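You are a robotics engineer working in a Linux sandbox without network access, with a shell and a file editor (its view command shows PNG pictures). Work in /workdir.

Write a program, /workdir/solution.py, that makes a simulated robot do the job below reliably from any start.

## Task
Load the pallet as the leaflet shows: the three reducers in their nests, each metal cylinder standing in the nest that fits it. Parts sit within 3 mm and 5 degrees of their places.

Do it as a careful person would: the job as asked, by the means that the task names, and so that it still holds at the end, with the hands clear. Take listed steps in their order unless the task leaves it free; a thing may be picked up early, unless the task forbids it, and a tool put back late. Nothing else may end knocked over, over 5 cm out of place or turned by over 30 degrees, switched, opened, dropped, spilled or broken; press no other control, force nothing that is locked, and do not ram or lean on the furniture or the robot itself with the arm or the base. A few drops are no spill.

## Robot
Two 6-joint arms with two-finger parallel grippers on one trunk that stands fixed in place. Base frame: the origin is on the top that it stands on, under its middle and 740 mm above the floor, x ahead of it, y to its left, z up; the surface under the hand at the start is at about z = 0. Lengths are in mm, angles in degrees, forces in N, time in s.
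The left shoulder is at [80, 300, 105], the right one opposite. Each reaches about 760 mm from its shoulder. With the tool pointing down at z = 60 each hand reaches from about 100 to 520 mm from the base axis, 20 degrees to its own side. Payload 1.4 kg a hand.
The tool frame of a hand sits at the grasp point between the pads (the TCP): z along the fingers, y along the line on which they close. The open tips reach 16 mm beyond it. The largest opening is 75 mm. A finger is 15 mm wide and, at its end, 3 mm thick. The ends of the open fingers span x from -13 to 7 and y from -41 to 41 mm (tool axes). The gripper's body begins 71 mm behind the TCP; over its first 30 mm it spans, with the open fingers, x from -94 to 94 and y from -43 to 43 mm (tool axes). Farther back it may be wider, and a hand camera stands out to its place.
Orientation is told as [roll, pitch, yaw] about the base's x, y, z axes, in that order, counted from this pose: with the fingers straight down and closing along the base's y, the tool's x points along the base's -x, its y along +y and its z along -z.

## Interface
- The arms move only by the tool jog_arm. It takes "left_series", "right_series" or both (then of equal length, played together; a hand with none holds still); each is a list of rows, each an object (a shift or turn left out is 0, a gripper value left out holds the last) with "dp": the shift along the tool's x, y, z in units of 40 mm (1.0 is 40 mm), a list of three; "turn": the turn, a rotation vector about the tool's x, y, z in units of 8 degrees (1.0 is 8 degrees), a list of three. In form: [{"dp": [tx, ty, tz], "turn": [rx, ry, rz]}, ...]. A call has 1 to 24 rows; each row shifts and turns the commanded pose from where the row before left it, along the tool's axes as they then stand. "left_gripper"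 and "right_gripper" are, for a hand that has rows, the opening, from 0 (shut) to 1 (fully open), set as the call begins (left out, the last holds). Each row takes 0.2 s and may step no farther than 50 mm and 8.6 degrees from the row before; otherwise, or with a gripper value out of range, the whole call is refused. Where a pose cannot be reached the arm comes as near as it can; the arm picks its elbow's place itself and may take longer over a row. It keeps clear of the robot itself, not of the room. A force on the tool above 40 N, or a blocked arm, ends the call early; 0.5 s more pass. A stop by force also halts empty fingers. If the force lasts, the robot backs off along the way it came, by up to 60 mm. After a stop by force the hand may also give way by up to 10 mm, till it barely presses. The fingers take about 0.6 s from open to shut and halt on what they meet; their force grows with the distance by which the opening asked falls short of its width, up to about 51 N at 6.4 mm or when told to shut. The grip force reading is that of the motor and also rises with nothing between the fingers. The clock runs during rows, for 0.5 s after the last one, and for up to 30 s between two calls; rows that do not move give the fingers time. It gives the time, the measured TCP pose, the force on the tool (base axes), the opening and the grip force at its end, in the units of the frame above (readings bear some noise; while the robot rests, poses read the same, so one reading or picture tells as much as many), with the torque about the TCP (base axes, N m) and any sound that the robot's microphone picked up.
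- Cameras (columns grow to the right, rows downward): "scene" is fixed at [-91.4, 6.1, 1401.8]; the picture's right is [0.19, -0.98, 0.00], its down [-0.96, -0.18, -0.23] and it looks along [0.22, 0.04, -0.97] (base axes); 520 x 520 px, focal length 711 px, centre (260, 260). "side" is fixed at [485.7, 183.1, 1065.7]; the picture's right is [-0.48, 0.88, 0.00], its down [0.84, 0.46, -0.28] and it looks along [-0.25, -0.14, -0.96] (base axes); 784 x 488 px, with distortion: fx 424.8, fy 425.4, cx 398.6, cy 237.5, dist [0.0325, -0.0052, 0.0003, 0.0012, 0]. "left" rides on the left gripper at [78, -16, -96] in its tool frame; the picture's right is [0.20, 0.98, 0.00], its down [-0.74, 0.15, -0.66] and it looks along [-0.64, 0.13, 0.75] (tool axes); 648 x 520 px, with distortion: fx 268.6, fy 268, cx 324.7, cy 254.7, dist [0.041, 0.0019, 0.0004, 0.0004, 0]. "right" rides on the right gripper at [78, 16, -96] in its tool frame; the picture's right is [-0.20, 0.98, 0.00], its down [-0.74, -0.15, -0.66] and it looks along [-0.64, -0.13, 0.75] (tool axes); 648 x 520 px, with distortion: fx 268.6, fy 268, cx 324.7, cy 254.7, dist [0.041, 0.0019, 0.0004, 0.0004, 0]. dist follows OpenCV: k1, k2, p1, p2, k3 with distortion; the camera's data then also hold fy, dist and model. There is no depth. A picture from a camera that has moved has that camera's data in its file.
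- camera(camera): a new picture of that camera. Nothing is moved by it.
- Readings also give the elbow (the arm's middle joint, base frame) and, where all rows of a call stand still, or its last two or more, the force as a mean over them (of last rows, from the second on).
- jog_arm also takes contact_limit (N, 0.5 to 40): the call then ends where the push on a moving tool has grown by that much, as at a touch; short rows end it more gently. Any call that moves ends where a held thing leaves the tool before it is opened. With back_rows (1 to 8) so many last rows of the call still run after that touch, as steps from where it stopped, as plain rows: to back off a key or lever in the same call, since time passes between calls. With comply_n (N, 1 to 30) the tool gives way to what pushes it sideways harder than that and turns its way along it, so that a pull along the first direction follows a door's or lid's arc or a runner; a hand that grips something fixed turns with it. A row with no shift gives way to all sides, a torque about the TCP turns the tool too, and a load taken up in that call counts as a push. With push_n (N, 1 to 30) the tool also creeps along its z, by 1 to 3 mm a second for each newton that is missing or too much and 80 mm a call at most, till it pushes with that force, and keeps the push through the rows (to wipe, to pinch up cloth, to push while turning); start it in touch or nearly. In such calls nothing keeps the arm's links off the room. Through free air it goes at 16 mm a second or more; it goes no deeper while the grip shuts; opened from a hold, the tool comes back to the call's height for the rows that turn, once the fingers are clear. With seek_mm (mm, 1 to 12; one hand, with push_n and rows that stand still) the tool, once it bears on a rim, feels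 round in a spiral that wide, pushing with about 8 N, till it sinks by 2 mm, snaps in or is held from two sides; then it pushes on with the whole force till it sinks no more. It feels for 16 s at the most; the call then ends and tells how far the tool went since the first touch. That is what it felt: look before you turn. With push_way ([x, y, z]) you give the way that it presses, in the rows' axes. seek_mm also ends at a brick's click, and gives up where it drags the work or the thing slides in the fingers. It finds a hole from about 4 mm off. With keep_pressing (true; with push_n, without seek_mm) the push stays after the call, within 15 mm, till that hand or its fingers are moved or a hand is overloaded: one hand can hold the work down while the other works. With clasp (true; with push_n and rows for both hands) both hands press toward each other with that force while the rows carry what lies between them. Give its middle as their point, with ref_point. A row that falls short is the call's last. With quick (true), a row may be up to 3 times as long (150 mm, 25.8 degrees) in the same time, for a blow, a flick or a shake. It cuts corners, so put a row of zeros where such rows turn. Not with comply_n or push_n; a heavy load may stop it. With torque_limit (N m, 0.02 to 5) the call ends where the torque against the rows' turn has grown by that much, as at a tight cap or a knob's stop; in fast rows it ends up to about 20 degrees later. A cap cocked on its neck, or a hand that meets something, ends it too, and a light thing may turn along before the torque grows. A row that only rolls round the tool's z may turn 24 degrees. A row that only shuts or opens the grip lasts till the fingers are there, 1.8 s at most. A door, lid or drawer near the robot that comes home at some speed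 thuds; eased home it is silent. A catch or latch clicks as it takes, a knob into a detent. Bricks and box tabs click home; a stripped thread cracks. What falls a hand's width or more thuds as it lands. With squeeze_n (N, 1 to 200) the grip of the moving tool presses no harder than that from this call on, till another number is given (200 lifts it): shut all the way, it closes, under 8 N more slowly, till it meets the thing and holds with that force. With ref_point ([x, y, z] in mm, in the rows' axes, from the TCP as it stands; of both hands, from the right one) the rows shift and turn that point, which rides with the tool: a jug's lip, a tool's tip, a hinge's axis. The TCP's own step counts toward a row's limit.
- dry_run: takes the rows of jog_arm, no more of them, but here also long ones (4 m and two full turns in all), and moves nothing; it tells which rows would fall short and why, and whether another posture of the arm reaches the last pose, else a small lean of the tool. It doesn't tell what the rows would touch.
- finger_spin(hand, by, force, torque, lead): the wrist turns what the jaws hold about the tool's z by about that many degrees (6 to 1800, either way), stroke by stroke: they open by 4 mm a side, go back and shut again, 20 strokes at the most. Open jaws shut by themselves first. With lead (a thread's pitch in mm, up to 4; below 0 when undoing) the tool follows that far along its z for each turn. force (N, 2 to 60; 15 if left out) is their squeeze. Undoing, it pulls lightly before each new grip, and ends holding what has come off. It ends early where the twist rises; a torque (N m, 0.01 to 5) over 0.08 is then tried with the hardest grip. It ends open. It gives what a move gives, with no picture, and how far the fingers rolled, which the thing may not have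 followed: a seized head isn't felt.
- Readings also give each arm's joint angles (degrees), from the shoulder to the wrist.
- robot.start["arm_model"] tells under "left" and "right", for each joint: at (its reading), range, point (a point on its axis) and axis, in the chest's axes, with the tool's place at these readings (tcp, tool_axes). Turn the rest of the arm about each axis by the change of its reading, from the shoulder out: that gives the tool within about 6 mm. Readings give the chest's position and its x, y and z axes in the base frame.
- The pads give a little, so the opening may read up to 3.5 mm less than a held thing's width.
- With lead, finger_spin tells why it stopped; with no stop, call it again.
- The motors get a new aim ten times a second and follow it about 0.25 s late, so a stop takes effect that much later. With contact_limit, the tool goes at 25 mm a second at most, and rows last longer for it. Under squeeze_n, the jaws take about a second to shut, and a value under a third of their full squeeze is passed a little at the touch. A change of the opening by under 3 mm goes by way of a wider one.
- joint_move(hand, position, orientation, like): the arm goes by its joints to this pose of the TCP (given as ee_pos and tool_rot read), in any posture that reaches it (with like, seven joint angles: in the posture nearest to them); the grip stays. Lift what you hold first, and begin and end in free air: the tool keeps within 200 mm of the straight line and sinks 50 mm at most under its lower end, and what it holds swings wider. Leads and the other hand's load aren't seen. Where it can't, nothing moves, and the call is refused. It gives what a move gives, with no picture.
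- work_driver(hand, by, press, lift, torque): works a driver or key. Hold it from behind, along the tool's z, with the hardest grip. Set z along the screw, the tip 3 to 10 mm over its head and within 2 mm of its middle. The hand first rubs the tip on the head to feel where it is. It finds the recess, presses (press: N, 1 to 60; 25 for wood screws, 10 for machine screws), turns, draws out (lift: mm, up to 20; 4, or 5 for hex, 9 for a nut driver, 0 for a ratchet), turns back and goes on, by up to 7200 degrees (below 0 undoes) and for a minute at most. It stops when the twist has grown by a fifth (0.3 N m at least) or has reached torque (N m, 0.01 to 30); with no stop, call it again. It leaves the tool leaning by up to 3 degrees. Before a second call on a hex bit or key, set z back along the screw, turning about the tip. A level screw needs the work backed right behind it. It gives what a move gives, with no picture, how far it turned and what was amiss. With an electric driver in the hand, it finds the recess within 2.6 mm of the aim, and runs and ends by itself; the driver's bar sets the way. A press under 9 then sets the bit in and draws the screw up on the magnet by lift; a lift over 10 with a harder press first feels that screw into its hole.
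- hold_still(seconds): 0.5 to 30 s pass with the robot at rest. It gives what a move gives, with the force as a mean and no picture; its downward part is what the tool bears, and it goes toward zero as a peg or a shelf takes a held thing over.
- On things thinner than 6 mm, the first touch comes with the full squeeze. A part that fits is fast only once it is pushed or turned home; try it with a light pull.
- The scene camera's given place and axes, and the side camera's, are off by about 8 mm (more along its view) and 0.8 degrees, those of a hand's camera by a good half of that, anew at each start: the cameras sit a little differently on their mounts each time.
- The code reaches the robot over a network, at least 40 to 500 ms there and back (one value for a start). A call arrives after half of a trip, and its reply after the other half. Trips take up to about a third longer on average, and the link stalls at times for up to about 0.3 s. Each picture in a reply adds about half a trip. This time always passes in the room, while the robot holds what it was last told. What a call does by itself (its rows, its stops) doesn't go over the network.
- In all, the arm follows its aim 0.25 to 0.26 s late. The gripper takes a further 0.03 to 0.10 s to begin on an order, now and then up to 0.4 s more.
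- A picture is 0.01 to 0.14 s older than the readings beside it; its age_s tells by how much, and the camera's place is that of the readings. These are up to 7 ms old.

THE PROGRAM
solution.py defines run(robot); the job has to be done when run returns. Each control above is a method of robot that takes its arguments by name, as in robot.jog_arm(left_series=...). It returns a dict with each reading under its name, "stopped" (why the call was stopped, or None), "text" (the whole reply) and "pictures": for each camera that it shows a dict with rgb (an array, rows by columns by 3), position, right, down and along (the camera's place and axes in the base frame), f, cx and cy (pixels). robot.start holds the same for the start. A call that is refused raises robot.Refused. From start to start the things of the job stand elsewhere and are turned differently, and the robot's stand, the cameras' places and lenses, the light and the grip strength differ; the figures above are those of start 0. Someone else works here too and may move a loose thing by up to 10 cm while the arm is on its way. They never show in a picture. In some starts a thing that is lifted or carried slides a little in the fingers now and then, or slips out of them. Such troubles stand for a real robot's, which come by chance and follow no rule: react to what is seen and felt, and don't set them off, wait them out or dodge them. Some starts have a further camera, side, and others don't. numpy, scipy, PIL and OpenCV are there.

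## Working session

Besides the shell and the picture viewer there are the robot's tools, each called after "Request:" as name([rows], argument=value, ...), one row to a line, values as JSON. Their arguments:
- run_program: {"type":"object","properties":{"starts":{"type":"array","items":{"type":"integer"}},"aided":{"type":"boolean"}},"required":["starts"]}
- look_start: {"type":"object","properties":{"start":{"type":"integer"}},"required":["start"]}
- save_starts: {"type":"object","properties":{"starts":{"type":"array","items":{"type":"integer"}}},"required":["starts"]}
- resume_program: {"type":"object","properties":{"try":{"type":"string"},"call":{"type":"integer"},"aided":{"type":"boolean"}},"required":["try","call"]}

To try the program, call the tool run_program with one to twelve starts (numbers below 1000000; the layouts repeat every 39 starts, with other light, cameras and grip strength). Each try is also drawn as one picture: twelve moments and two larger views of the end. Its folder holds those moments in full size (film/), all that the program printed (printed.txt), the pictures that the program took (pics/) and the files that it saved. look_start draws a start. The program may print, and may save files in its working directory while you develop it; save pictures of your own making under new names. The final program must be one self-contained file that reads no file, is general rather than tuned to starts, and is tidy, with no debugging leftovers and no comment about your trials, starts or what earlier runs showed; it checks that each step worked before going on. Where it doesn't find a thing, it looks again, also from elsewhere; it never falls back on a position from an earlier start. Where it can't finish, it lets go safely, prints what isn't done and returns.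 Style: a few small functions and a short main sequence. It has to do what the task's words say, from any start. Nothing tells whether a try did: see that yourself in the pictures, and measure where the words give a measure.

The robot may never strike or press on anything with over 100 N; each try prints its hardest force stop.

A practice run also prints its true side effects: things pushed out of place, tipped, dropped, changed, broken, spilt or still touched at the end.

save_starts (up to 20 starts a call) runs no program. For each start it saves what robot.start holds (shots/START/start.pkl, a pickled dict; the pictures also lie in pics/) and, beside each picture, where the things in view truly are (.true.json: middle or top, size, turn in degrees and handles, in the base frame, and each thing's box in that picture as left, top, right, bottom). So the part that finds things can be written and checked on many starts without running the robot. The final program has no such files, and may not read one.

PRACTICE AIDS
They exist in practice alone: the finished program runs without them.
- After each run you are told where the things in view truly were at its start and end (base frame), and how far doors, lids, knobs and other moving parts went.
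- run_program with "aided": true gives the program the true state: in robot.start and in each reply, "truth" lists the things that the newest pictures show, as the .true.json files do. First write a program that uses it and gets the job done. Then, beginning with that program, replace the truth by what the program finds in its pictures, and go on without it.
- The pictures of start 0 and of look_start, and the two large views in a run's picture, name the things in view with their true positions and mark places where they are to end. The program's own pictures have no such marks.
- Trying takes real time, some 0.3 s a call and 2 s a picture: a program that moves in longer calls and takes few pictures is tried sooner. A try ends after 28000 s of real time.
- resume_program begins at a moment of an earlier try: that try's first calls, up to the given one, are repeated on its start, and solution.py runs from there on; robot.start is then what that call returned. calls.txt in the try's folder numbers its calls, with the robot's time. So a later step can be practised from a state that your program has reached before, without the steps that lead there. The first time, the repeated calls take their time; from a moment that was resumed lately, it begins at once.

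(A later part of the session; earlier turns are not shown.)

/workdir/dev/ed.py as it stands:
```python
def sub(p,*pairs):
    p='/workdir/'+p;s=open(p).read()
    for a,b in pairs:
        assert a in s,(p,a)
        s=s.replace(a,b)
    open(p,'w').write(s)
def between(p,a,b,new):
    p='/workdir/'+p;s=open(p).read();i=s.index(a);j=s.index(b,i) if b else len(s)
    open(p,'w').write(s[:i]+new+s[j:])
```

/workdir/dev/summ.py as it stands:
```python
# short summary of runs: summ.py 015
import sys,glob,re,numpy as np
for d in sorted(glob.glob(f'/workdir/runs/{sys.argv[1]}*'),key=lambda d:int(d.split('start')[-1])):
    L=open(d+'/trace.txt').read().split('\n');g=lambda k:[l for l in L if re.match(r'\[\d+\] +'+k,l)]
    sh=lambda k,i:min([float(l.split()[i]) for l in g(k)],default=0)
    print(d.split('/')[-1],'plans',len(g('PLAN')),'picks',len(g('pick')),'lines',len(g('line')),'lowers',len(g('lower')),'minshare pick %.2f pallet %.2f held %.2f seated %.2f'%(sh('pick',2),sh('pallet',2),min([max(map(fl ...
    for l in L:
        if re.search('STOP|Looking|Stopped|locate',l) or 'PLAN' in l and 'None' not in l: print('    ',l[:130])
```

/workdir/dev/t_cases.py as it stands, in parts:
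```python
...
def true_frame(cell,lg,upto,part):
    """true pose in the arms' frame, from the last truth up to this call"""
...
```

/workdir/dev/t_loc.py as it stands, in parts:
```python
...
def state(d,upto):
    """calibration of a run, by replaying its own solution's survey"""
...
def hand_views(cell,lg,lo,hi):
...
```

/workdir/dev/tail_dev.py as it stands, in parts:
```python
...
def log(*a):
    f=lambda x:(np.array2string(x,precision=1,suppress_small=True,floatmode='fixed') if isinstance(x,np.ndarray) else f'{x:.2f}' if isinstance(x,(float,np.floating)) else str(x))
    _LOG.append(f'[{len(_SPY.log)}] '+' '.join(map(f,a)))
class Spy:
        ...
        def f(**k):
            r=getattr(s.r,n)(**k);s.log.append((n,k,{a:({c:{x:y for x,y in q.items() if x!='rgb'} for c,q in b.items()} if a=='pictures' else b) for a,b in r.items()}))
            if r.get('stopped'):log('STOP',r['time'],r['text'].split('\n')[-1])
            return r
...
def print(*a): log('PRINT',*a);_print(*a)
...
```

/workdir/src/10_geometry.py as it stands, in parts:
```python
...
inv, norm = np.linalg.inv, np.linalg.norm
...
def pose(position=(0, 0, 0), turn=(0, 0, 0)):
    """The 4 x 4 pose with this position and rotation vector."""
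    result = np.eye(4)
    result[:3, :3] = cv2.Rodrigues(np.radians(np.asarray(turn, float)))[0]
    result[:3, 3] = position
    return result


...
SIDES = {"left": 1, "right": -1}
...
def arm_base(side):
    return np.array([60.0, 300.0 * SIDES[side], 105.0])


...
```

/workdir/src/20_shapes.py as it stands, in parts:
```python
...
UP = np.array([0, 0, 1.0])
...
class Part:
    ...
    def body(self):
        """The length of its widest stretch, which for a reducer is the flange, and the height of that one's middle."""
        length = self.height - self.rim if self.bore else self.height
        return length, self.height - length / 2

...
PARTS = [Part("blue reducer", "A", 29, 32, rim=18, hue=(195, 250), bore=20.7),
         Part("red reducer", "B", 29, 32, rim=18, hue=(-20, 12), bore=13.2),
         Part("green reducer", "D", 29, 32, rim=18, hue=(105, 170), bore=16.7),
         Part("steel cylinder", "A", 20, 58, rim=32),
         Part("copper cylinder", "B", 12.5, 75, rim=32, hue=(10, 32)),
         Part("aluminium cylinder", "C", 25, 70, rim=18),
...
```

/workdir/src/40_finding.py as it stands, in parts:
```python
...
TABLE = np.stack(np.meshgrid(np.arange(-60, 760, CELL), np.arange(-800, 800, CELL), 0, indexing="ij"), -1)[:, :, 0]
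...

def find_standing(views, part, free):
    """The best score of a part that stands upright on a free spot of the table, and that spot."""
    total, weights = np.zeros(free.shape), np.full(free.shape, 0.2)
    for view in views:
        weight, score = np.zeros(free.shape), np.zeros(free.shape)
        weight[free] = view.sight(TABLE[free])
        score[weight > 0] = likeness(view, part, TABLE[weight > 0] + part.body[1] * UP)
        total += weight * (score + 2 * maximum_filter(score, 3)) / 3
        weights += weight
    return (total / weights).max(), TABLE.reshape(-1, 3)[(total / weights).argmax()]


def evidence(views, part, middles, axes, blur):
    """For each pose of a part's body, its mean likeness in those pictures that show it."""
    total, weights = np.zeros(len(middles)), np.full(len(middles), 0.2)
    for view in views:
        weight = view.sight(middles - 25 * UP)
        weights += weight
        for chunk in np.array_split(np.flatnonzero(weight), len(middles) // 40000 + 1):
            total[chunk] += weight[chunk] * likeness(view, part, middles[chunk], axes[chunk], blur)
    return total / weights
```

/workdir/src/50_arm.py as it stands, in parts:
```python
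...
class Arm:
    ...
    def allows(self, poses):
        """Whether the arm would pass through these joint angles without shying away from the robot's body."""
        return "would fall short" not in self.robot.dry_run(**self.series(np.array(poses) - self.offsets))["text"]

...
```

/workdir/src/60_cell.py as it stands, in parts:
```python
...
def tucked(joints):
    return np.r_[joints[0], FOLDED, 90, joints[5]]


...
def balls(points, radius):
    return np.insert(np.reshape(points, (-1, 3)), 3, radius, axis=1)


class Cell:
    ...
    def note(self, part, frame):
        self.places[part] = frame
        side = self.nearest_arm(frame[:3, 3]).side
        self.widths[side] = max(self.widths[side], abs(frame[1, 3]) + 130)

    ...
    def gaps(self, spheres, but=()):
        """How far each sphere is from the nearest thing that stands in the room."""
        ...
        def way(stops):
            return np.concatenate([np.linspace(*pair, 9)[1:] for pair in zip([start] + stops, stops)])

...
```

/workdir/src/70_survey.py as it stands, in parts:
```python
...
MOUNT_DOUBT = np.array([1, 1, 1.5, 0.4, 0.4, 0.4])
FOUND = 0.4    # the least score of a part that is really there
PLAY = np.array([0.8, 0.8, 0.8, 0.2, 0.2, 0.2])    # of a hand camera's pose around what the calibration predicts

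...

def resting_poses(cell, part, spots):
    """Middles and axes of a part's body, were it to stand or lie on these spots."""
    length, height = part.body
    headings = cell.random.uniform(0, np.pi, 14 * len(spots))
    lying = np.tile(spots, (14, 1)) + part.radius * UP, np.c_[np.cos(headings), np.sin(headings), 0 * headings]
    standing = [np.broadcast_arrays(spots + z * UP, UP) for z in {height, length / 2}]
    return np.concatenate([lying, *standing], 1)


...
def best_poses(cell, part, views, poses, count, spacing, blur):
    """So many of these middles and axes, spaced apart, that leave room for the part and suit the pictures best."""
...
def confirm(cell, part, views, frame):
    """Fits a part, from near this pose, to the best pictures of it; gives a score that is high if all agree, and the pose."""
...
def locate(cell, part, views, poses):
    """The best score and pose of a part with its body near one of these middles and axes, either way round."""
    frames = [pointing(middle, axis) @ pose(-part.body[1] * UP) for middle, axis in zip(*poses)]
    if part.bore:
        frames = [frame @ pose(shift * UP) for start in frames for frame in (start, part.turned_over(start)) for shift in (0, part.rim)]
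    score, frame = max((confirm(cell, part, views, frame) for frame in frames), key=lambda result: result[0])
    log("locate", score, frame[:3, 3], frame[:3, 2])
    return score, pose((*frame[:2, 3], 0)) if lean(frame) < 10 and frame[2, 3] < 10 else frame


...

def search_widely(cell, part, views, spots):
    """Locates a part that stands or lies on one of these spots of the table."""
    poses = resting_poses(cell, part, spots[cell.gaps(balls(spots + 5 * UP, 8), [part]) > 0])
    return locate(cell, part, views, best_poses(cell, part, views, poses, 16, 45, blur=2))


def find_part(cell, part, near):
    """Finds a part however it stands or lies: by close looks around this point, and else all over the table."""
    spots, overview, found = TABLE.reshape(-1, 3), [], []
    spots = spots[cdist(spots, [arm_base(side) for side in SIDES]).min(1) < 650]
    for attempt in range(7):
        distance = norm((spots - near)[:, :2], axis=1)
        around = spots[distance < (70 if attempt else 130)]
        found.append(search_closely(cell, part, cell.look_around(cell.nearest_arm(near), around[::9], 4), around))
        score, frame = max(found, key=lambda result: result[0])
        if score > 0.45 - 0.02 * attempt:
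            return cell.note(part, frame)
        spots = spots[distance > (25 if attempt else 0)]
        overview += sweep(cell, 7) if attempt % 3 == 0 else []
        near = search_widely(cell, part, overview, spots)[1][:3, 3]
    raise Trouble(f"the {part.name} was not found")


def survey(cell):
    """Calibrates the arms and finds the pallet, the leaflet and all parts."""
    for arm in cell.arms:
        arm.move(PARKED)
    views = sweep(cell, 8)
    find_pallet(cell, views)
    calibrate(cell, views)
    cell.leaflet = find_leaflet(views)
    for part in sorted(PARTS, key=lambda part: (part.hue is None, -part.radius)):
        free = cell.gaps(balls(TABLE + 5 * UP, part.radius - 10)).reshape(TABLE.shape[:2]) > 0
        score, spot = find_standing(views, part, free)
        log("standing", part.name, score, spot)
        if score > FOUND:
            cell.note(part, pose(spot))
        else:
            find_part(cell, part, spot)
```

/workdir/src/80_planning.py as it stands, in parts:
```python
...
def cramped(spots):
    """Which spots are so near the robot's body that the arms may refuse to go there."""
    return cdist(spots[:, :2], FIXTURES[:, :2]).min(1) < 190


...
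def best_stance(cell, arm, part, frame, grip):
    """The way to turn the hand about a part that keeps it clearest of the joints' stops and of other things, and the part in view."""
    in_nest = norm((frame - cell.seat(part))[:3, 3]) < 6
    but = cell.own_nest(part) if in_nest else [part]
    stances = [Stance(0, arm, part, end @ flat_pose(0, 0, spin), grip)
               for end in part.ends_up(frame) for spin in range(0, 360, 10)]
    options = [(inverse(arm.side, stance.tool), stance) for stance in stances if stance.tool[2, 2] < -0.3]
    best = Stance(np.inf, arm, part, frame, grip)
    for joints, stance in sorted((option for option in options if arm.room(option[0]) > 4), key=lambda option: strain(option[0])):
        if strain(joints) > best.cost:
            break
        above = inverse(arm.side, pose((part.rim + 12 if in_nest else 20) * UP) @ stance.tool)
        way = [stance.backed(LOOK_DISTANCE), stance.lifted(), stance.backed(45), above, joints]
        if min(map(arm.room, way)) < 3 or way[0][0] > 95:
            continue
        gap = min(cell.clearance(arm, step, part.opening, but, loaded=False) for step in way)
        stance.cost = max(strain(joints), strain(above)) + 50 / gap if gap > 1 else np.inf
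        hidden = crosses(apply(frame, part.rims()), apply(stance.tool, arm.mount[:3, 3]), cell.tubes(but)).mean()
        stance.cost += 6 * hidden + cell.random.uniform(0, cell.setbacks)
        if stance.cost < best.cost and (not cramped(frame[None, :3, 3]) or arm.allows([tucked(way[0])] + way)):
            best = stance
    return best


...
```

```bash
cd /workdir/dev && python - <<'E'
from ed import *
sub('src/80_planning.py',("""        if stance.cost < best.cost and (not cramped(frame[None, :3, 3]) or arm.allows([tucked(way[0])] + way)):
""","""        doubtful = cramped(frame[None, :3, 3]) or max(step[2] for step in way) > 135
        if stance.cost < best.cost and (not doubtful or arm.allows([tucked(way[0])] + way)):
"""))
E
cat > t_surv.py <<'E'
from t_cases import *
import re
for d in sys.argv[1:]:
    cell,lg=state(d,0);hi=int(re.match(r'\[(\d+)',open(f'/workdir/runs/{d}/trace.txt').readline()).group(1))
    views=hand_views(cell,lg,1,hi);cell.places={};out=d[4:];t=time.time()
    for part in sorted(PARTS, key=lambda part: (part.hue is None, -part.radius)):
        c,x=true_frame(cell,lg,hi,part)
        spots=TABLE.reshape(-1,3);spots=spots[cell.gaps(balls(spots + 5 * UP, part.radius - 10))>0]
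        poses=np.array(np.broadcast_arrays(spots+part.body[1]*UP,UP))
        P=best_poses(cell,part,views,poses,6,45,2)
        res=[confirm(cell,part,views,pose(m*(1,1,0))) for m in P[0]]
        ok=[norm((f[:2,3]-c[:2]))<20 for s,f in res]
        g=[(s,i) for i,((s,f),o) in enumerate(zip(res,ok)) if o];b=[s for (s,f),o in zip(res,ok) if not o]
        out+=f' {part.name[:2]} {g[0][0]:.2f}#{g[0][1]}/{max(b):.2f}' if g else f' {part.name[:2]} ----/{max(b):.2f}'
        cell.note(part,pose(c*(1,1,0)))
    print(out,f'{time.time()-t:.0f}s',flush=True)
E
export OMP_NUM_THREADS=1; python t_surv.py 016_start4 016_start7 017_start6 017_start10 017_start12 017_start13 017_start14 017_start15 > /tmp/o1 2>&1 & python t_surv.py 017_start16 017_start17 018_start13 018_start18 018_start19 018_start20 018_start21 >/tmp/o2 2>&1; wait; cat /tmp/o1 /tmp/o2
```

```text
start4 bl 0.77#0/0.32 re 0.79#0/0.26 gr 0.80#0/0.25 br 0.89#0/0.28 co 0.80#0/0.27 al 0.84#0/0.21 st 0.62#0/0.43 19s
start7 bl 0.69#0/0.15 re 0.86#0/0.27 gr 0.83#0/0.28 br 0.90#0/0.20 co 0.89#0/0.26 al 0.86#0/0.27 st 0.76#0/0.25 17s
start6 bl 0.52#0/0.28 re 0.83#0/0.24 gr 0.81#0/0.26 br 0.87#0/0.28 co 0.91#0/0.28 al 0.90#0/0.21 st 0.68#0/0.24 18s
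start10 bl 0.72#0/0.25 re 0.86#0/0.29 gr 0.76#0/0.29 br 0.85#0/0.29 co 0.76#0/0.27 al 0.86#0/0.24 st 0.68#0/0.38 18s
start12 bl 0.74#0/0.22 re 0.72#0/0.24 gr 0.72#0/0.22 br 0.54#0/0.28 co 0.84#0/0.28 al 0.82#0/0.25 st 0.73#0/0.20 18s
start13 bl 0.70#0/0.24 re 0.78#0/0.27 gr 0.68#0/0.28 br 0.84#0/0.25 co 0.81#0/0.27 al 0.84#0/0.18 st 0.55#0/0.21 17s
start14 bl 0.58#0/0.33 re 0.55#0/0.25 gr 0.80#0/0.31 br 0.81#0/0.30 co 0.77#0/0.41 al 0.84#0/0.37 st 0.75#0/0.29 17s
start15 bl 0.75#0/0.25 re 0.70#0/0.24 gr 0.62#0/0.25 br 0.83#0/0.23 co 0.82#0/0.31 al 0.80#0/0.29 st 0.74#0/0.22 17s
start16 bl 0.80#0/0.27 re 0.37#0/0.22 gr 0.73#0/0.30 br 0.83#0/0.28 co 0.84#0/0.39 al 0.86#0/0.24 st 0.68#0/0.35 18s
start17 bl 0.80#0/0.21 re 0.83#0/0.20 gr 0.84#0/0.23 br 0.79#0/0.27 co 0.54#0/0.27 al 0.86#0/0.35 st 0.81#0/0.21 18s
start13 bl 0.69#0/0.24 re 0.74#0/0.27 gr 0.68#0/0.27 br 0.87#0/0.26 co 0.82#0/0.26 al 0.84#0/0.25 st 0.63#0/0.27 17s
start18 bl 0.76#0/0.24 re 0.80#0/0.29 gr 0.81#0/0.28 br 0.55#0/0.32 co 0.45#0/0.28 al 0.79#0/0.21 st 0.73#0/0.17 17s
start19 bl 0.57#0/0.29 re 0.88#0/0.40 gr 0.55#0/0.29 br 0.86#0/0.22 co 0.86#0/0.19 al 0.85#0/0.24 st 0.79#0/0.51 17s
start20 bl 0.79#0/0.33 re 0.82#0/0.36 gr 0.81#0/0.28 br 0.53#0/0.28 co 0.75#0/0.42 al 0.82#0/0.32 st 0.85#0/0.40 16s
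start21 bl 0.74#0/0.17 re 0.72#0/0.17 gr 0.73#0/0.22 br 0.83#0/0.24 co 0.87#0/0.24 al 0.79#0/0.22 st 0.76#0/0.20 14s
```

```bash
cd /workdir/dev && python - <<'E'
from ed import *
between('src/40_finding.py','def find_standing(','def evidence(','')
sub('src/70_survey.py',("FOUND = 0.4    # the least score of a part that is really there\n",""),
("""        free = cell.gaps(balls(TABLE + 5 * UP, part.radius - 10)).reshape(TABLE.shape[:2]) > 0
        score, spot = find_standing(views, part, free)
        log("standing", part.name, score, spot)
        if score > FOUND:
            cell.note(part, pose(spot))
        else:
            find_part(cell, part, spot)
""","""        poses = standing_poses(free_spots(cell, part, SPOTS), part.body[1])
        score, frame = locate(cell, part, views, best_poses(cell, part, views, poses, 3, 45, blur=2))
        if score > 0.52:
            cell.note(part, frame)
        else:
            find_part(cell, part, frame[:3, 3])
"""),
("""def resting_poses(cell, part, spots):
    \"\"\"Middles and axes of a part's body, were it to stand or lie on these spots.\"\"\"
""","""def free_spots(cell, part, spots):
    return spots[cell.gaps(balls(spots + 5 * UP, 8), [part]) > 0]


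def standing_poses(spots, height):
    return np.array(np.broadcast_arrays(spots + height * UP, UP))


def resting_poses(cell, part, spots):
    \"\"\"Middles and axes of a part's body, were it to stand or lie on these spots.\"\"\"
"""),
("""    standing = [np.broadcast_arrays(spots + z * UP, UP) for z in {height, length / 2}]
    return np.concatenate([lying, *standing], 1)
""","""    return np.concatenate([lying] + [standing_poses(spots, z) for z in {height, length / 2}], 1)
"""),
("""def search_widely(cell, part, views, spots):
    \"\"\"Locates a part that stands or lies on one of these spots of the table.\"\"\"
    poses = resting_poses(cell, part, spots[cell.gaps(balls(spots + 5 * UP, 8), [part]) > 0])
    return locate(cell, part, views, best_poses(cell, part, views, poses, 16, 45, blur=2))


""",""),
("""        near = search_widely(cell, part, overview, spots)[1][:3, 3]
""","""        poses = resting_poses(cell, part, free_spots(cell, part, spots))
        near = locate(cell, part, overview, best_poses(cell, part, overview, poses, 16, 45, blur=2))[1][:3, 3]
"""),
("""    spots, overview, found = TABLE.reshape(-1, 3), [], []
    spots = spots[cdist(spots, [arm_base(side) for side in SIDES]).min(1) < 650]
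""","""    spots, overview, found = SPOTS, [], []
"""),
("PLAY = np.array","SPOTS = TABLE[np.minimum(*(norm(TABLE - arm_base(side), axis=2) for side in SIDES)) < 680]    # those within reach\nPLAY = np.array"),
('log("locate", score,','log("locate", part.name, score,'))
E
cd ..; sh dev/build.sh; sed -i 's/STOP|Looking|Stopped|locate/STOP|Looking|Stopped/' dev/summ.py
```

```text
(no output)
```

Request:
run_program(starts=[22,23,24,25,26,27,28,29,30], aided=true)

```text
start 22: the program ran to its end; ended at 723 s after 839 calls; force stops 0; side effects: none; picture: runs/020_start22/film.png
truly, at the start (base frame, mm): loading pallet middle [213.0, 194.0, 16.0], turned 90.0 degrees; blue reducer middle [348.0, 328.0, 16.0], turned 7.0 degrees; red reducer middle [394.0, 161.0, 16.0], turned -173.0 degrees; green reducer middle [239.0, 476.0, 16.0], turned 72.0 degrees; steel cylinder middle [418.0, 38.0, 29.0], turned 97.0 degrees; copper cylinder middle [289.0, -337.0, 38.0], turned -124.0 degrees; aluminium cylinder middle [247.0, -252.0, 35.0], turned -46.0 degrees; brass cylinder middle [434.0, -82.0, 33.0], turned -130.0 degrees; leaflet middle [578.0, 98.0, 133.0], turned -90.0 degrees
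truly, at the end (base frame, mm): loading pallet middle [213.0, 194.0, 16.0], turned 90.0 degrees; blue reducer middle [206.0, 78.0, 30.0], turned -62.0 degrees; red reducer middle [206.0, 160.0, 30.0], turned 137.0 degrees; green reducer middle [205.0, 325.0, 30.0], turned 83.0 degrees; steel cylinder middle [206.0, 79.0, 43.0], turned 67.0 degrees; copper cylinder middle [206.0, 160.0, 52.0], turned 6.0 degrees; aluminium cylinder middle [205.0, 243.0, 49.0], turned 5.0 degrees; brass cylinder middle [205.0, 325.0, 47.0], turned -9.0 degrees
The pallet is loaded.

start 23: the program ran to its end; ended at 535 s after 394 calls; force stops 0; side effects: none; picture: runs/020_start23/film.png
truly, at the start (base frame, mm): loading pallet middle [273.0, -25.0, 16.0], turned 86.0 degrees; blue reducer middle [436.0, 368.0, 16.0], turned -108.0 degrees; red reducer middle [318.0, 417.0, 16.0], turned -157.0 degrees; green reducer middle [492.0, 250.0, 16.0], turned 100.0 degrees; steel cylinder middle [403.0, -210.0, 29.0], turned -43.0 degrees; copper cylinder middle [487.0, -286.0, 38.0], turned 110.0 degrees; aluminium cylinder middle [404.0, -360.0, 35.0], turned 72.0 degrees; brass cylinder middle [292.0, -277.0, 33.0], turned 147.0 degrees; leaflet middle [656.0, -8.0, 133.0], turned -90.0 degrees
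truly, at the end (base frame, mm): loading pallet middle [273.0, -25.0, 16.0], turned 86.0 degrees; blue reducer middle [256.0, -139.0, 30.0], turned 178.0 degrees; red reducer middle [263.0, -57.0, 30.0], turned 108.0 degrees; green reducer middle [275.0, 105.0, 30.0], turned 55.0 degrees; steel cylinder middle [257.0, -139.0, 43.0], turned 1.0 degrees; copper cylinder middle [263.0, -58.0, 52.0], turned 165.0 degrees; aluminium cylinder middle [269.0, 24.0, 49.0], turned 138.0 degrees; brass cylinder middle [275.0, 105.0, 47.0], turned -148.0 degrees
The pallet is loaded.

start 24: the program ran to its end; ended at 1716 s after 1441 calls; force stops 0; side effects: none; picture: runs/020_start24/film.png
truly, at the start (base frame, mm): loading pallet middle [298.0, 247.0, 16.0], turned 97.0 degrees; blue reducer middle [136.0, 493.0, 16.0], turned -8.0 degrees; red reducer middle [412.0, 541.0, 16.0], turned 52.0 degrees; green reducer middle [459.0, 214.0, 16.0], turned -112.0 degrees; steel cylinder middle [132.0, -52.0, 29.0], turned 133.0 degrees; copper cylinder middle [560.0, -156.0, 38.0], turned 165.0 degrees; aluminium cylinder middle [211.0, -137.0, 35.0], turned 62.0 degrees; brass cylinder middle [432.0, -73.0, 33.0], turned 78.0 degrees; leaflet middle [637.0, 281.0, 133.0], turned -89.0 degrees
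truly, at the end (base frame, mm): loading pallet middle [298.0, 247.0, 16.0], turned 97.0 degrees; blue reducer middle [305.0, 131.0, 30.0], turned -140.0 degrees; red reducer middle [295.0, 213.0, 30.0], turned -21.0 degrees; green reducer middle [273.0, 375.0, 30.0], turned -44.0 degrees; steel cylinder middle [305.0, 131.0, 43.0], turned 170.0 degrees; copper cylinder middle [295.0, 213.0, 52.0], turned -129.0 degrees; aluminium cylinder middle [284.0, 294.0, 49.0], turned 108.0 degrees; brass cylinder middle [273.0, 375.0, 47.0], turned -176.0 degrees
Looking again: the brass cylinder slipped out of the fingers.
Looking again: the brass cylinder slipped out of the fingers.
Looking again: the brass cylinder slipped out of the fingers.
Looking again: the brass cylinder slipped out of the fingers.
Looking again: the brass cylinder slipped out of the fingers.
Looking again: the brass cylinder slipped out of the fingers.
The pallet is loaded.

start 25: the program ran to its end; ended at 549 s after 565 calls; force stops 0; side effects: none; picture: runs/020_start25/film.png
truly, at the start (base frame, mm): loading pallet middle [222.0, 127.0, 16.0], turned -177.0 degrees; blue reducer middle [380.0, 368.0, 16.0], turned -46.0 degrees; red reducer middle [479.0, 558.0, 16.0], turned -57.0 degrees; green reducer middle [458.0, 246.0, 16.0], turned 163.0 degrees; steel cylinder middle [494.0, 169.0, 29.0], turned -164.0 degrees; copper cylinder middle [175.0, 20.0, 38.0], turned -25.0 degrees; aluminium cylinder middle [386.0, -17.0, 35.0], turned 25.0 degrees; brass cylinder middle [423.0, -108.0, 33.0], turned 75.0 degrees; leaflet middle [659.0, 200.0, 133.0], turned -88.0 degrees
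truly, at the end (base frame, mm): loading pallet middle [222.0, 127.0, 16.0], turned -177.0 degrees; blue reducer middle [338.0, 125.0, 30.0], turned -83.0 degrees; red reducer middle [256.0, 121.0, 30.0], turned -123.0 degrees; green reducer middle [92.0, 112.0, 30.0], turned 35.0 degrees; steel cylinder middle [338.0, 126.0, 43.0], turned -160.0 degrees; copper cylinder middle [256.0, 121.0, 52.0], turned 9.0 degrees; aluminium cylinder middle [174.0, 117.0, 49.0], turned 39.0 degrees; brass cylinder middle [92.0, 112.0, 47.0], turned -21.0 degrees
The pallet is loaded.

start 26: the program ran to its end; ended at 768 s after 797 calls; force stops 0; side effects: none; picture: runs/020_start26/film.png
truly, at the start (base frame, mm): loading pallet middle [266.0, -176.0, 16.0], turned -78.0 degrees; blue reducer middle [488.0, 124.0, 16.0], turned 167.0 degrees; red reducer middle [368.0, 275.0, 16.0], turned -162.0 degrees; green reducer middle [120.0, 72.0, 16.0], turned -80.0 degrees; steel cylinder middle [453.0, -70.0, 29.0], turned 177.0 degrees; copper cylinder middle [391.0, -312.0, 38.0], turned 35.0 degrees; aluminium cylinder middle [418.0, -199.0, 35.0], turned -35.0 degrees; brass cylinder middle [433.0, -475.0, 33.0], turned -57.0 degrees; leaflet middle [603.0, -165.0, 133.0], turned -94.0 degrees
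truly, at the end (base frame, mm): loading pallet middle [266.0, -176.0, 16.0], turned -78.0 degrees; blue reducer middle [251.0, -61.0, 30.0], turned 131.0 degrees; red reducer middle [267.0, -141.0, 30.0], turned 130.0 degrees; green reducer middle [300.0, -302.0, 30.0], turned -85.0 degrees; steel cylinder middle [252.0, -61.0, 43.0], turned 126.0 degrees; copper cylinder middle [266.0, -141.0, 52.0], turned 68.0 degrees; aluminium cylinder middle [284.0, -221.0, 49.0], turned 18.0 degrees; brass cylinder middle [299.0, -302.0, 47.0], turned -34.0 degrees
Looking again: the steel cylinder is no longer where it was seen.
The pallet is loaded.

start 27: the program ran to its end; ended at 594 s after 571 calls; force stops 0; side effects: none; picture: runs/020_start27/film.png
truly, at the start (base frame, mm): loading pallet middle [299.0, 84.0, 16.0], turned 4.0 degrees; blue reducer middle [247.0, 270.0, 16.0], turned 128.0 degrees; red reducer middle [400.0, 240.0, 16.0], turned 95.0 degrees; green reducer middle [433.0, -107.0, 16.0], turned 134.0 degrees; steel cylinder middle [445.0, -483.0, 29.0], turned 61.0 degrees; copper cylinder middle [346.0, -530.0, 38.0], turned -136.0 degrees; aluminium cylinder middle [467.0, -227.0, 35.0], turned 137.0 degrees; brass cylinder middle [356.0, -341.0, 33.0], turned -4.0 degrees; leaflet middle [634.0, -78.0, 133.0], turned -90.0 degrees
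truly, at the end (base frame, mm): loading pallet middle [299.0, 84.0, 16.0], turned 4.0 degrees; blue reducer middle [182.0, 85.0, 30.0], turned 72.0 degrees; red reducer middle [264.0, 89.0, 30.0], turned 69.0 degrees; green reducer middle [429.0, 102.0, 30.0], turned 146.0 degrees; steel cylinder middle [182.0, 85.0, 43.0], turned 157.0 degrees; copper cylinder middle [264.0, 89.0, 52.0], turned -32.0 degrees; aluminium cylinder middle [347.0, 96.0, 49.0], turned 165.0 degrees; brass cylinder middle [429.0, 102.0, 47.0], turned 60.0 degrees
Looking again: the aluminium cylinder slipped out of the fingers.
The pallet is loaded.

start 28: the program ran to its end; ended at 648 s after 449 calls; force stops 0; side effects: none; picture: runs/020_start28/film.png
truly, at the start (base frame, mm): loading pallet middle [313.0, 225.0, 16.0], turned 86.0 degrees; blue reducer middle [316.0, 481.0, 16.0], turned -66.0 degrees; red reducer middle [168.0, 552.0, 16.0], turned -129.0 degrees; green reducer middle [478.0, 323.0, 16.0], turned -154.0 degrees; steel cylinder middle [321.0, -149.0, 29.0], turned -28.0 degrees; copper cylinder middle [385.0, -135.0, 38.0], turned 154.0 degrees; aluminium cylinder middle [111.0, 56.0, 35.0], turned 51.0 degrees; brass cylinder middle [472.0, 3.0, 33.0], turned 68.0 degrees; leaflet middle [646.0, 251.0, 133.0], turned -89.0 degrees; belt pulley middle [345.0, -626.0, 10.0], turned -90.0 degrees
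truly, at the end (base frame, mm): loading pallet middle [314.0, 225.0, 16.0], turned 86.0 degrees; blue reducer middle [297.0, 111.0, 30.0], turned -142.0 degrees; red reducer middle [304.0, 192.0, 30.0], turned 106.0 degrees; green reducer middle [315.0, 356.0, 30.0], turned -109.0 degrees; steel cylinder middle [296.0, 111.0, 43.0], turned 25.0 degrees; copper cylinder middle [304.0, 192.0, 52.0], turned -172.0 degrees; aluminium cylinder middle [309.0, 274.0, 49.0], turned -165.0 degrees; brass cylinder middle [315.0, 356.0, 47.0], turned 112.0 degrees
The pallet is loaded.

start 29: the program ran to its end; ended at 647 s after 456 calls; force stops 0; side effects: none; picture: runs/020_start29/film.png
truly, at the start (base frame, mm): loading pallet middle [265.0, 258.0, 16.0], turned -78.0 degrees; blue reducer middle [371.0, 614.0, 16.0], turned 61.0 degrees; red reducer middle [179.0, 657.0, 16.0], turned 102.0 degrees; green reducer middle [412.0, 277.0, 16.0], turned -67.0 degrees; steel cylinder middle [335.0, 16.0, 29.0], turned -63.0 degrees; copper cylinder middle [462.0, 115.0, 38.0], turned -58.0 degrees; aluminium cylinder middle [218.0, -98.0, 35.0], turned -150.0 degrees; brass cylinder middle [368.0, -76.0, 33.0], turned -112.0 degrees; leaflet middle [658.0, 287.0, 133.0], turned -91.0 degrees
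truly, at the end (base frame, mm): loading pallet middle [265.0, 258.0, 16.0], turned -78.0 degrees; blue reducer middle [248.0, 374.0, 30.0], turned 64.0 degrees; red reducer middle [266.0, 293.0, 30.0], turned -4.0 degrees; green reducer middle [300.0, 132.0, 30.0], turned -103.0 degrees; steel cylinder middle [249.0, 374.0, 43.0], turned 50.0 degrees; copper cylinder middle [266.0, 293.0, 52.0], turned -23.0 degrees; aluminium cylinder middle [282.0, 212.0, 49.0], turned -125.0 degrees; brass cylinder middle [300.0, 132.0, 47.0], turned -108.0 degrees
Looking again: the red reducer is no longer where it was seen.
The pallet is loaded.

start 30: the program ran to its end; ended at 724 s after 801 calls; force stops 0; side effects: none; picture: runs/020_start30/film.png
truly, at the start (base frame, mm): loading pallet middle [190.0, -5.0, 16.0], turned 84.0 degrees; blue reducer middle [396.0, 124.0, 16.0], turned -180.0 degrees; red reducer middle [355.0, 328.0, 16.0], turned 132.0 degrees; green reducer middle [165.0, 317.0, 16.0], turned -154.0 degrees; steel cylinder middle [257.0, -286.0, 29.0], turned 169.0 degrees; copper cylinder middle [419.0, -354.0, 38.0], turned 145.0 degrees; aluminium cylinder middle [435.0, 17.0, 35.0], turned -36.0 degrees; brass cylinder middle [471.0, -242.0, 33.0], turned 167.0 degrees; leaflet middle [615.0, 94.0, 133.0], turned -83.0 degrees
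truly, at the end (base frame, mm): loading pallet middle [190.0, -4.0, 16.0], turned 84.0 degrees; blue reducer middle [171.0, -118.0, 30.0], turned 135.0 degrees; red reducer middle [179.0, -38.0, 30.0], turned 63.0 degrees; green reducer middle [196.0, 126.0, 30.0], turned 82.0 degrees; steel cylinder middle [171.0, -118.0, 43.0], turned -76.0 degrees; copper cylinder middle [179.0, -38.0, 52.0], turned -129.0 degrees; aluminium cylinder middle [187.0, 44.0, 49.0], turned -80.0 degrees; brass cylinder middle [196.0, 126.0, 47.0], turned -137.0 degrees
Looking again: the red reducer is no longer where it was seen.
The pallet is loaded.
```

```bash
cd /workdir/dev && python summ.py 020 | grep -v "^     .*Looking" | cut -c1-125; awk '/PLAN brass/{f=1} f' ../runs/020_start24/trace.txt | grep -vE "pallet|spot|pick" | cut -c1-100 | head -90
```

```text
020_start22 plans 9 picks 27 lines 26 lowers 25 minshare pick 0.70 pallet 0.80 held 0.79 seated 0.85
     [493] PLAN aluminium cylinder right 2.32 18.00 [360.0  10.0   0.0   0.0]
     [688] PLAN brass cylinder right 1.77 18.00 [380.0 -10.0   0.0   0.0]
020_start23 plans 7 picks 22 lines 40 lowers 23 minshare pick 0.56 pallet 0.74 held 0.77 seated 0.85
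020_start24 plans 16 picks 52 lines 27 lowers 26 minshare pick 0.77 pallet 0.79 held 0.75 seated 0.82
     [434] STOP 631.30 stopped in row 14 (left hand): the held thing left the tool; the commanded pose is now the measured on
     [521] PLAN brass cylinder left 9.06 116.00 [440.0 350.0   0.0   0.0]
     [533] STOP 732.10 stopped in row 7 (left hand): the held thing left the tool; the commanded pose is now the measured one
     [621] PLAN brass cylinder left 9.84 116.00 [440.0 350.0   0.0   0.0]
     [633] STOP 830.90 stopped in row 2 (left hand): the held thing left the tool; the commanded pose is now the measured one
     [706] PLAN brass cylinder left 11.59 104.00 [410.5 441.1  16.0  90.0]
     [722] STOP 924.80 stopped in row 15 (left hand): the held thing left the tool; the commanded pose is now the measured on
     [818] PLAN brass cylinder left 13.13 116.00 [440.0 350.0   0.0   0.0]
     [880] STOP 1115.90 stopped in row 7 (left hand): the held thing left the tool; the commanded pose is now the measured on
     [1003] PLAN brass cylinder left 10.11 116.00 [440.0 350.0   0.0   0.0]
     [1062] STOP 1325.70 stopped in row 6 (left hand): the held thing left the tool; the commanded pose is now the measured o
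     [1298] PLAN brass cylinder left 13.47 -132.00 [200.0 -10.0   0.0   0.0]
020_start25 plans 7 picks 22 lines 25 lowers 17 minshare pick 0.71 pallet 0.73 held 0.78 seated 0.80
020_start26 plans 9 picks 26 lines 30 lowers 19 minshare pick 0.15 pallet 0.70 held 0.67 seated 0.78
     [503] PLAN green reducer left 5.49 18.00 [380.0  10.0   0.0   0.0]
020_start27 plans 8 picks 28 lines 32 lowers 23 minshare pick 0.36 pallet 0.74 held 0.62 seated 0.66
     [331] STOP 389.10 stopped in row 7 (right hand): the held thing left the tool; the commanded pose is now the measured on
020_start28 plans 7 picks 21 lines 25 lowers 18 minshare pick 0.65 pallet 0.75 held 0.76 seated 0.56
020_start29 plans 8 picks 23 lines 23 lowers 17 minshare pick 0.03 pallet 0.74 held 0.54 seated 0.61
020_start30 plans 8 picks 25 lines 55 lowers 53 minshare pick 0.16 pallet 0.67 held 0.74 seated 0.74
[407] PLAN brass cylinder left 3.22 25.00 None
[411]     miss [ -3.8   5.9 117.2]
[413]     miss [-0.6 -1.0 44.6]
[418]     miss [-6.8 -1.3 -5.2]
[422]     miss [ 0.0 -1.7  3.7]
[426]     miss [ 0.5 -1.6 -0.4]
[427] grip 31.60 32
[434] STOP 631.30 stopped in row 14 (left hand): the held thing left the tool; the commanded pose is
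[435] PRINT Looking again: the brass cylinder slipped out of the fingers.
[456] locate brass cylinder 0.71 [485.8  82.9  14.9] [ 1.0 -0.2  0.0]
[521] PLAN brass cylinder left 9.06 116.00 [440.0 350.0   0.0   0.0]
[526]     miss [  3.6   2.4 110.6]
[528]     miss [-0.4 -1.0 45.9]
[531]     miss [ 0.1 -0.3  0.2]
[532] grip 31.30 32
[533] STOP 732.10 stopped in row 7 (left hand): the held thing left the tool; the commanded pose is 
[534] PRINT Looking again: the brass cylinder slipped out of the fingers.
[556] locate brass cylinder 0.75 [536.9  78.4  18.5] [-1.0  0.2 -0.0]
[621] PLAN brass cylinder left 9.84 116.00 [440.0 350.0   0.0   0.0]
[625]     miss [ -1.4  -2.7 115.3]
[627]     miss [ 4.6  0.2 46.3]
[630]     miss [-1.3 -0.2 -0.4]
[631] grip 31.30 32
[632] PRINT Looking again: the brass cylinder slipped out of the fingers.
[633] STOP 830.90 stopped in row 2 (left hand): the held thing left the tool; the commanded pose is 
[654] locate brass cylinder 0.89 [510.8  73.7  16.9] [-1.0  0.3 -0.1]
[706] PLAN brass cylinder left 11.59 104.00 [410.5 441.1  16.0  90.0]
[710]     miss [ -0.8  -0.1 111.4]
[712]     miss [ 2.1 -1.1 47.1]
[715]     miss [-0.7  0.5 -0.2]
[716] grip 31.60 32
[722] STOP 924.80 stopped in row 15 (left hand): the held thing left the tool; the commanded pose is
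[723] PRINT Looking again: the brass cylinder slipped out of the fingers.
[743] locate brass cylinder 0.90 [442.6 197.5  16.9] [0.9 0.5 0.0]
[818] PLAN brass cylinder left 13.13 116.00 [440.0 350.0   0.0   0.0]
[822]     miss [ -4.3  -5.1 111.4]
[824]     miss [ 0.3 -0.5 46.1]
[827]     miss [-0.8  0.6  0.1]
[828] grip 31.30 32
[834] held 0.84 0.84 [0.8 0.4 1.7] [ 0.2 -0.2  0.0]
[837] held 0.85 0.85 [0.5 0.2 0.7] [ 0.1 -0.4  0.0]
[840]    lower -0.55 [-0.5  1.2 -2.6]
[841]    lower -14 [ 0.4  2.4 -1.8]
[858] locate brass cylinder 0.90 [442.3 350.0   2.9] [-0.0 -0.0  1.0]
[863] PLAN brass cylinder left 2.81 18.00 None
[867]     miss [ -2.9  -1.0 108.9]
[869]     miss [ 0.8 -0.2 48.1]
[874]     miss [2.7 1.6 1.1]
[878]     miss [1.2 0.4 0.1]
[879] grip 31.50 32
[880] STOP 1115.90 stopped in row 7 (left hand): the held thing left the tool; the commanded pose is
[881] PRINT Looking again: the brass cylinder slipped out of the fingers.
[903] locate brass cylinder 0.83 [493.3 293.9  17.5] [-0.7  0.7 -0.0]
[1003] PLAN brass cylinder left 10.11 116.00 [440.0 350.0   0.0   0.0]
[1007]     miss [ -5.2   2.4 112.1]
[1009]     miss [ 0.4 -2.1 47.4]
[1014]     miss [ 0.5 -0.1 -2.1]
[1015] grip 31.30 32
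[1020] held 0.88 0.88 [-1.4  0.6 -1.6] [ 0.2 -0.1  0.0]
[1024] held 0.89 0.89 [-0.1 -0.0 -0.2] [ 0.1  0.0 -0.0]
[1026]    lower 1.60 [-0.9  1.5 -3.8]
[1027]    lower -13.19 [-2.3  5.0 -4.6]
[1028]    lower -14 [-2.2  5.0 -4.4]
[1045] locate brass cylinder 0.89 [444.3 347.4   1.2] [ 0.0 -0.0  1.0]
[1049] PLAN brass cylinder left 3.52 18.00 None
[1053]     miss [ -3.8  -2.4 113.5]
[1055]     miss [-0.3  1.1 45.2]
[1059]     miss [-0.6 -1.3  0.9]
[1060] grip 31.60 32
[1062] STOP 1325.70 stopped in row 6 (left hand): the held thing left the tool; the commanded pose i
[1063] PRINT Looking again: the brass cylinder slipped out of the fingers.
[1084] locate brass cylinder 0.87 [454.6 269.4  16.6] [-0.0  1.0  0.0]
[1298] PLAN brass cylinder left 13.47 -132.00 [200.0 -10.0   0.0   0.0]
[1303]     miss [ 10.1  24.9 113.7]
[1305]     miss [-0.8  1.4 46.2]
[1310]     miss [ 0.9 -0.9 -0.7]
[1311] grip 31.50 32
[1320] held 0.67 0.75 [-0.6 -0.1  0.5] [ 0.1 -0.1  0.0]
[1324] held 0.78 0.78 [0.5 0.3 0.0] [ 0.1 -0.5 -0.0]
[1328]    lower -0.01 [-0.2  2.2 -5.0]
[1329]    lower -12.04 [-8.2  5.7 -4.7]
[1330]    lower -14 [-8.0  5.8 -4.6]
[1349] locate brass cylinder 0.86 [206.6 -20.0   2.9] [ 0.0 -0.0  1.0]
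[1359] PLAN brass cylinder left 4.68 11.00 None
[1365]     miss [ -3.6   3.8 100.3]
[1367]     miss [-0.6 -7.7 48.5]
[1370]     miss [-0.2  0.4 -1.3]
[1371] grip 31.50 32
[1377] held 0.87 0.87 [-0.5 -0.3  1.7] [-0.2 -0.4 -0.0]
[1377]    line [ -0.4   1.2 103.5] 0.44 31.50
```

```bash
cd /workdir && ls && wc -l src/*.py
```

```text
dev
pics
runs
shots
solution.py
src
start0
view
  123 src/10_geometry.py
  181 src/20_shapes.py
  144 src/30_view.py
  105 src/40_finding.py
  182 src/50_arm.py
  140 src/60_cell.py
  213 src/70_survey.py
  146 src/80_planning.py
  199 src/85_handling.py
  114 src/90_main.py
 1547 total
```

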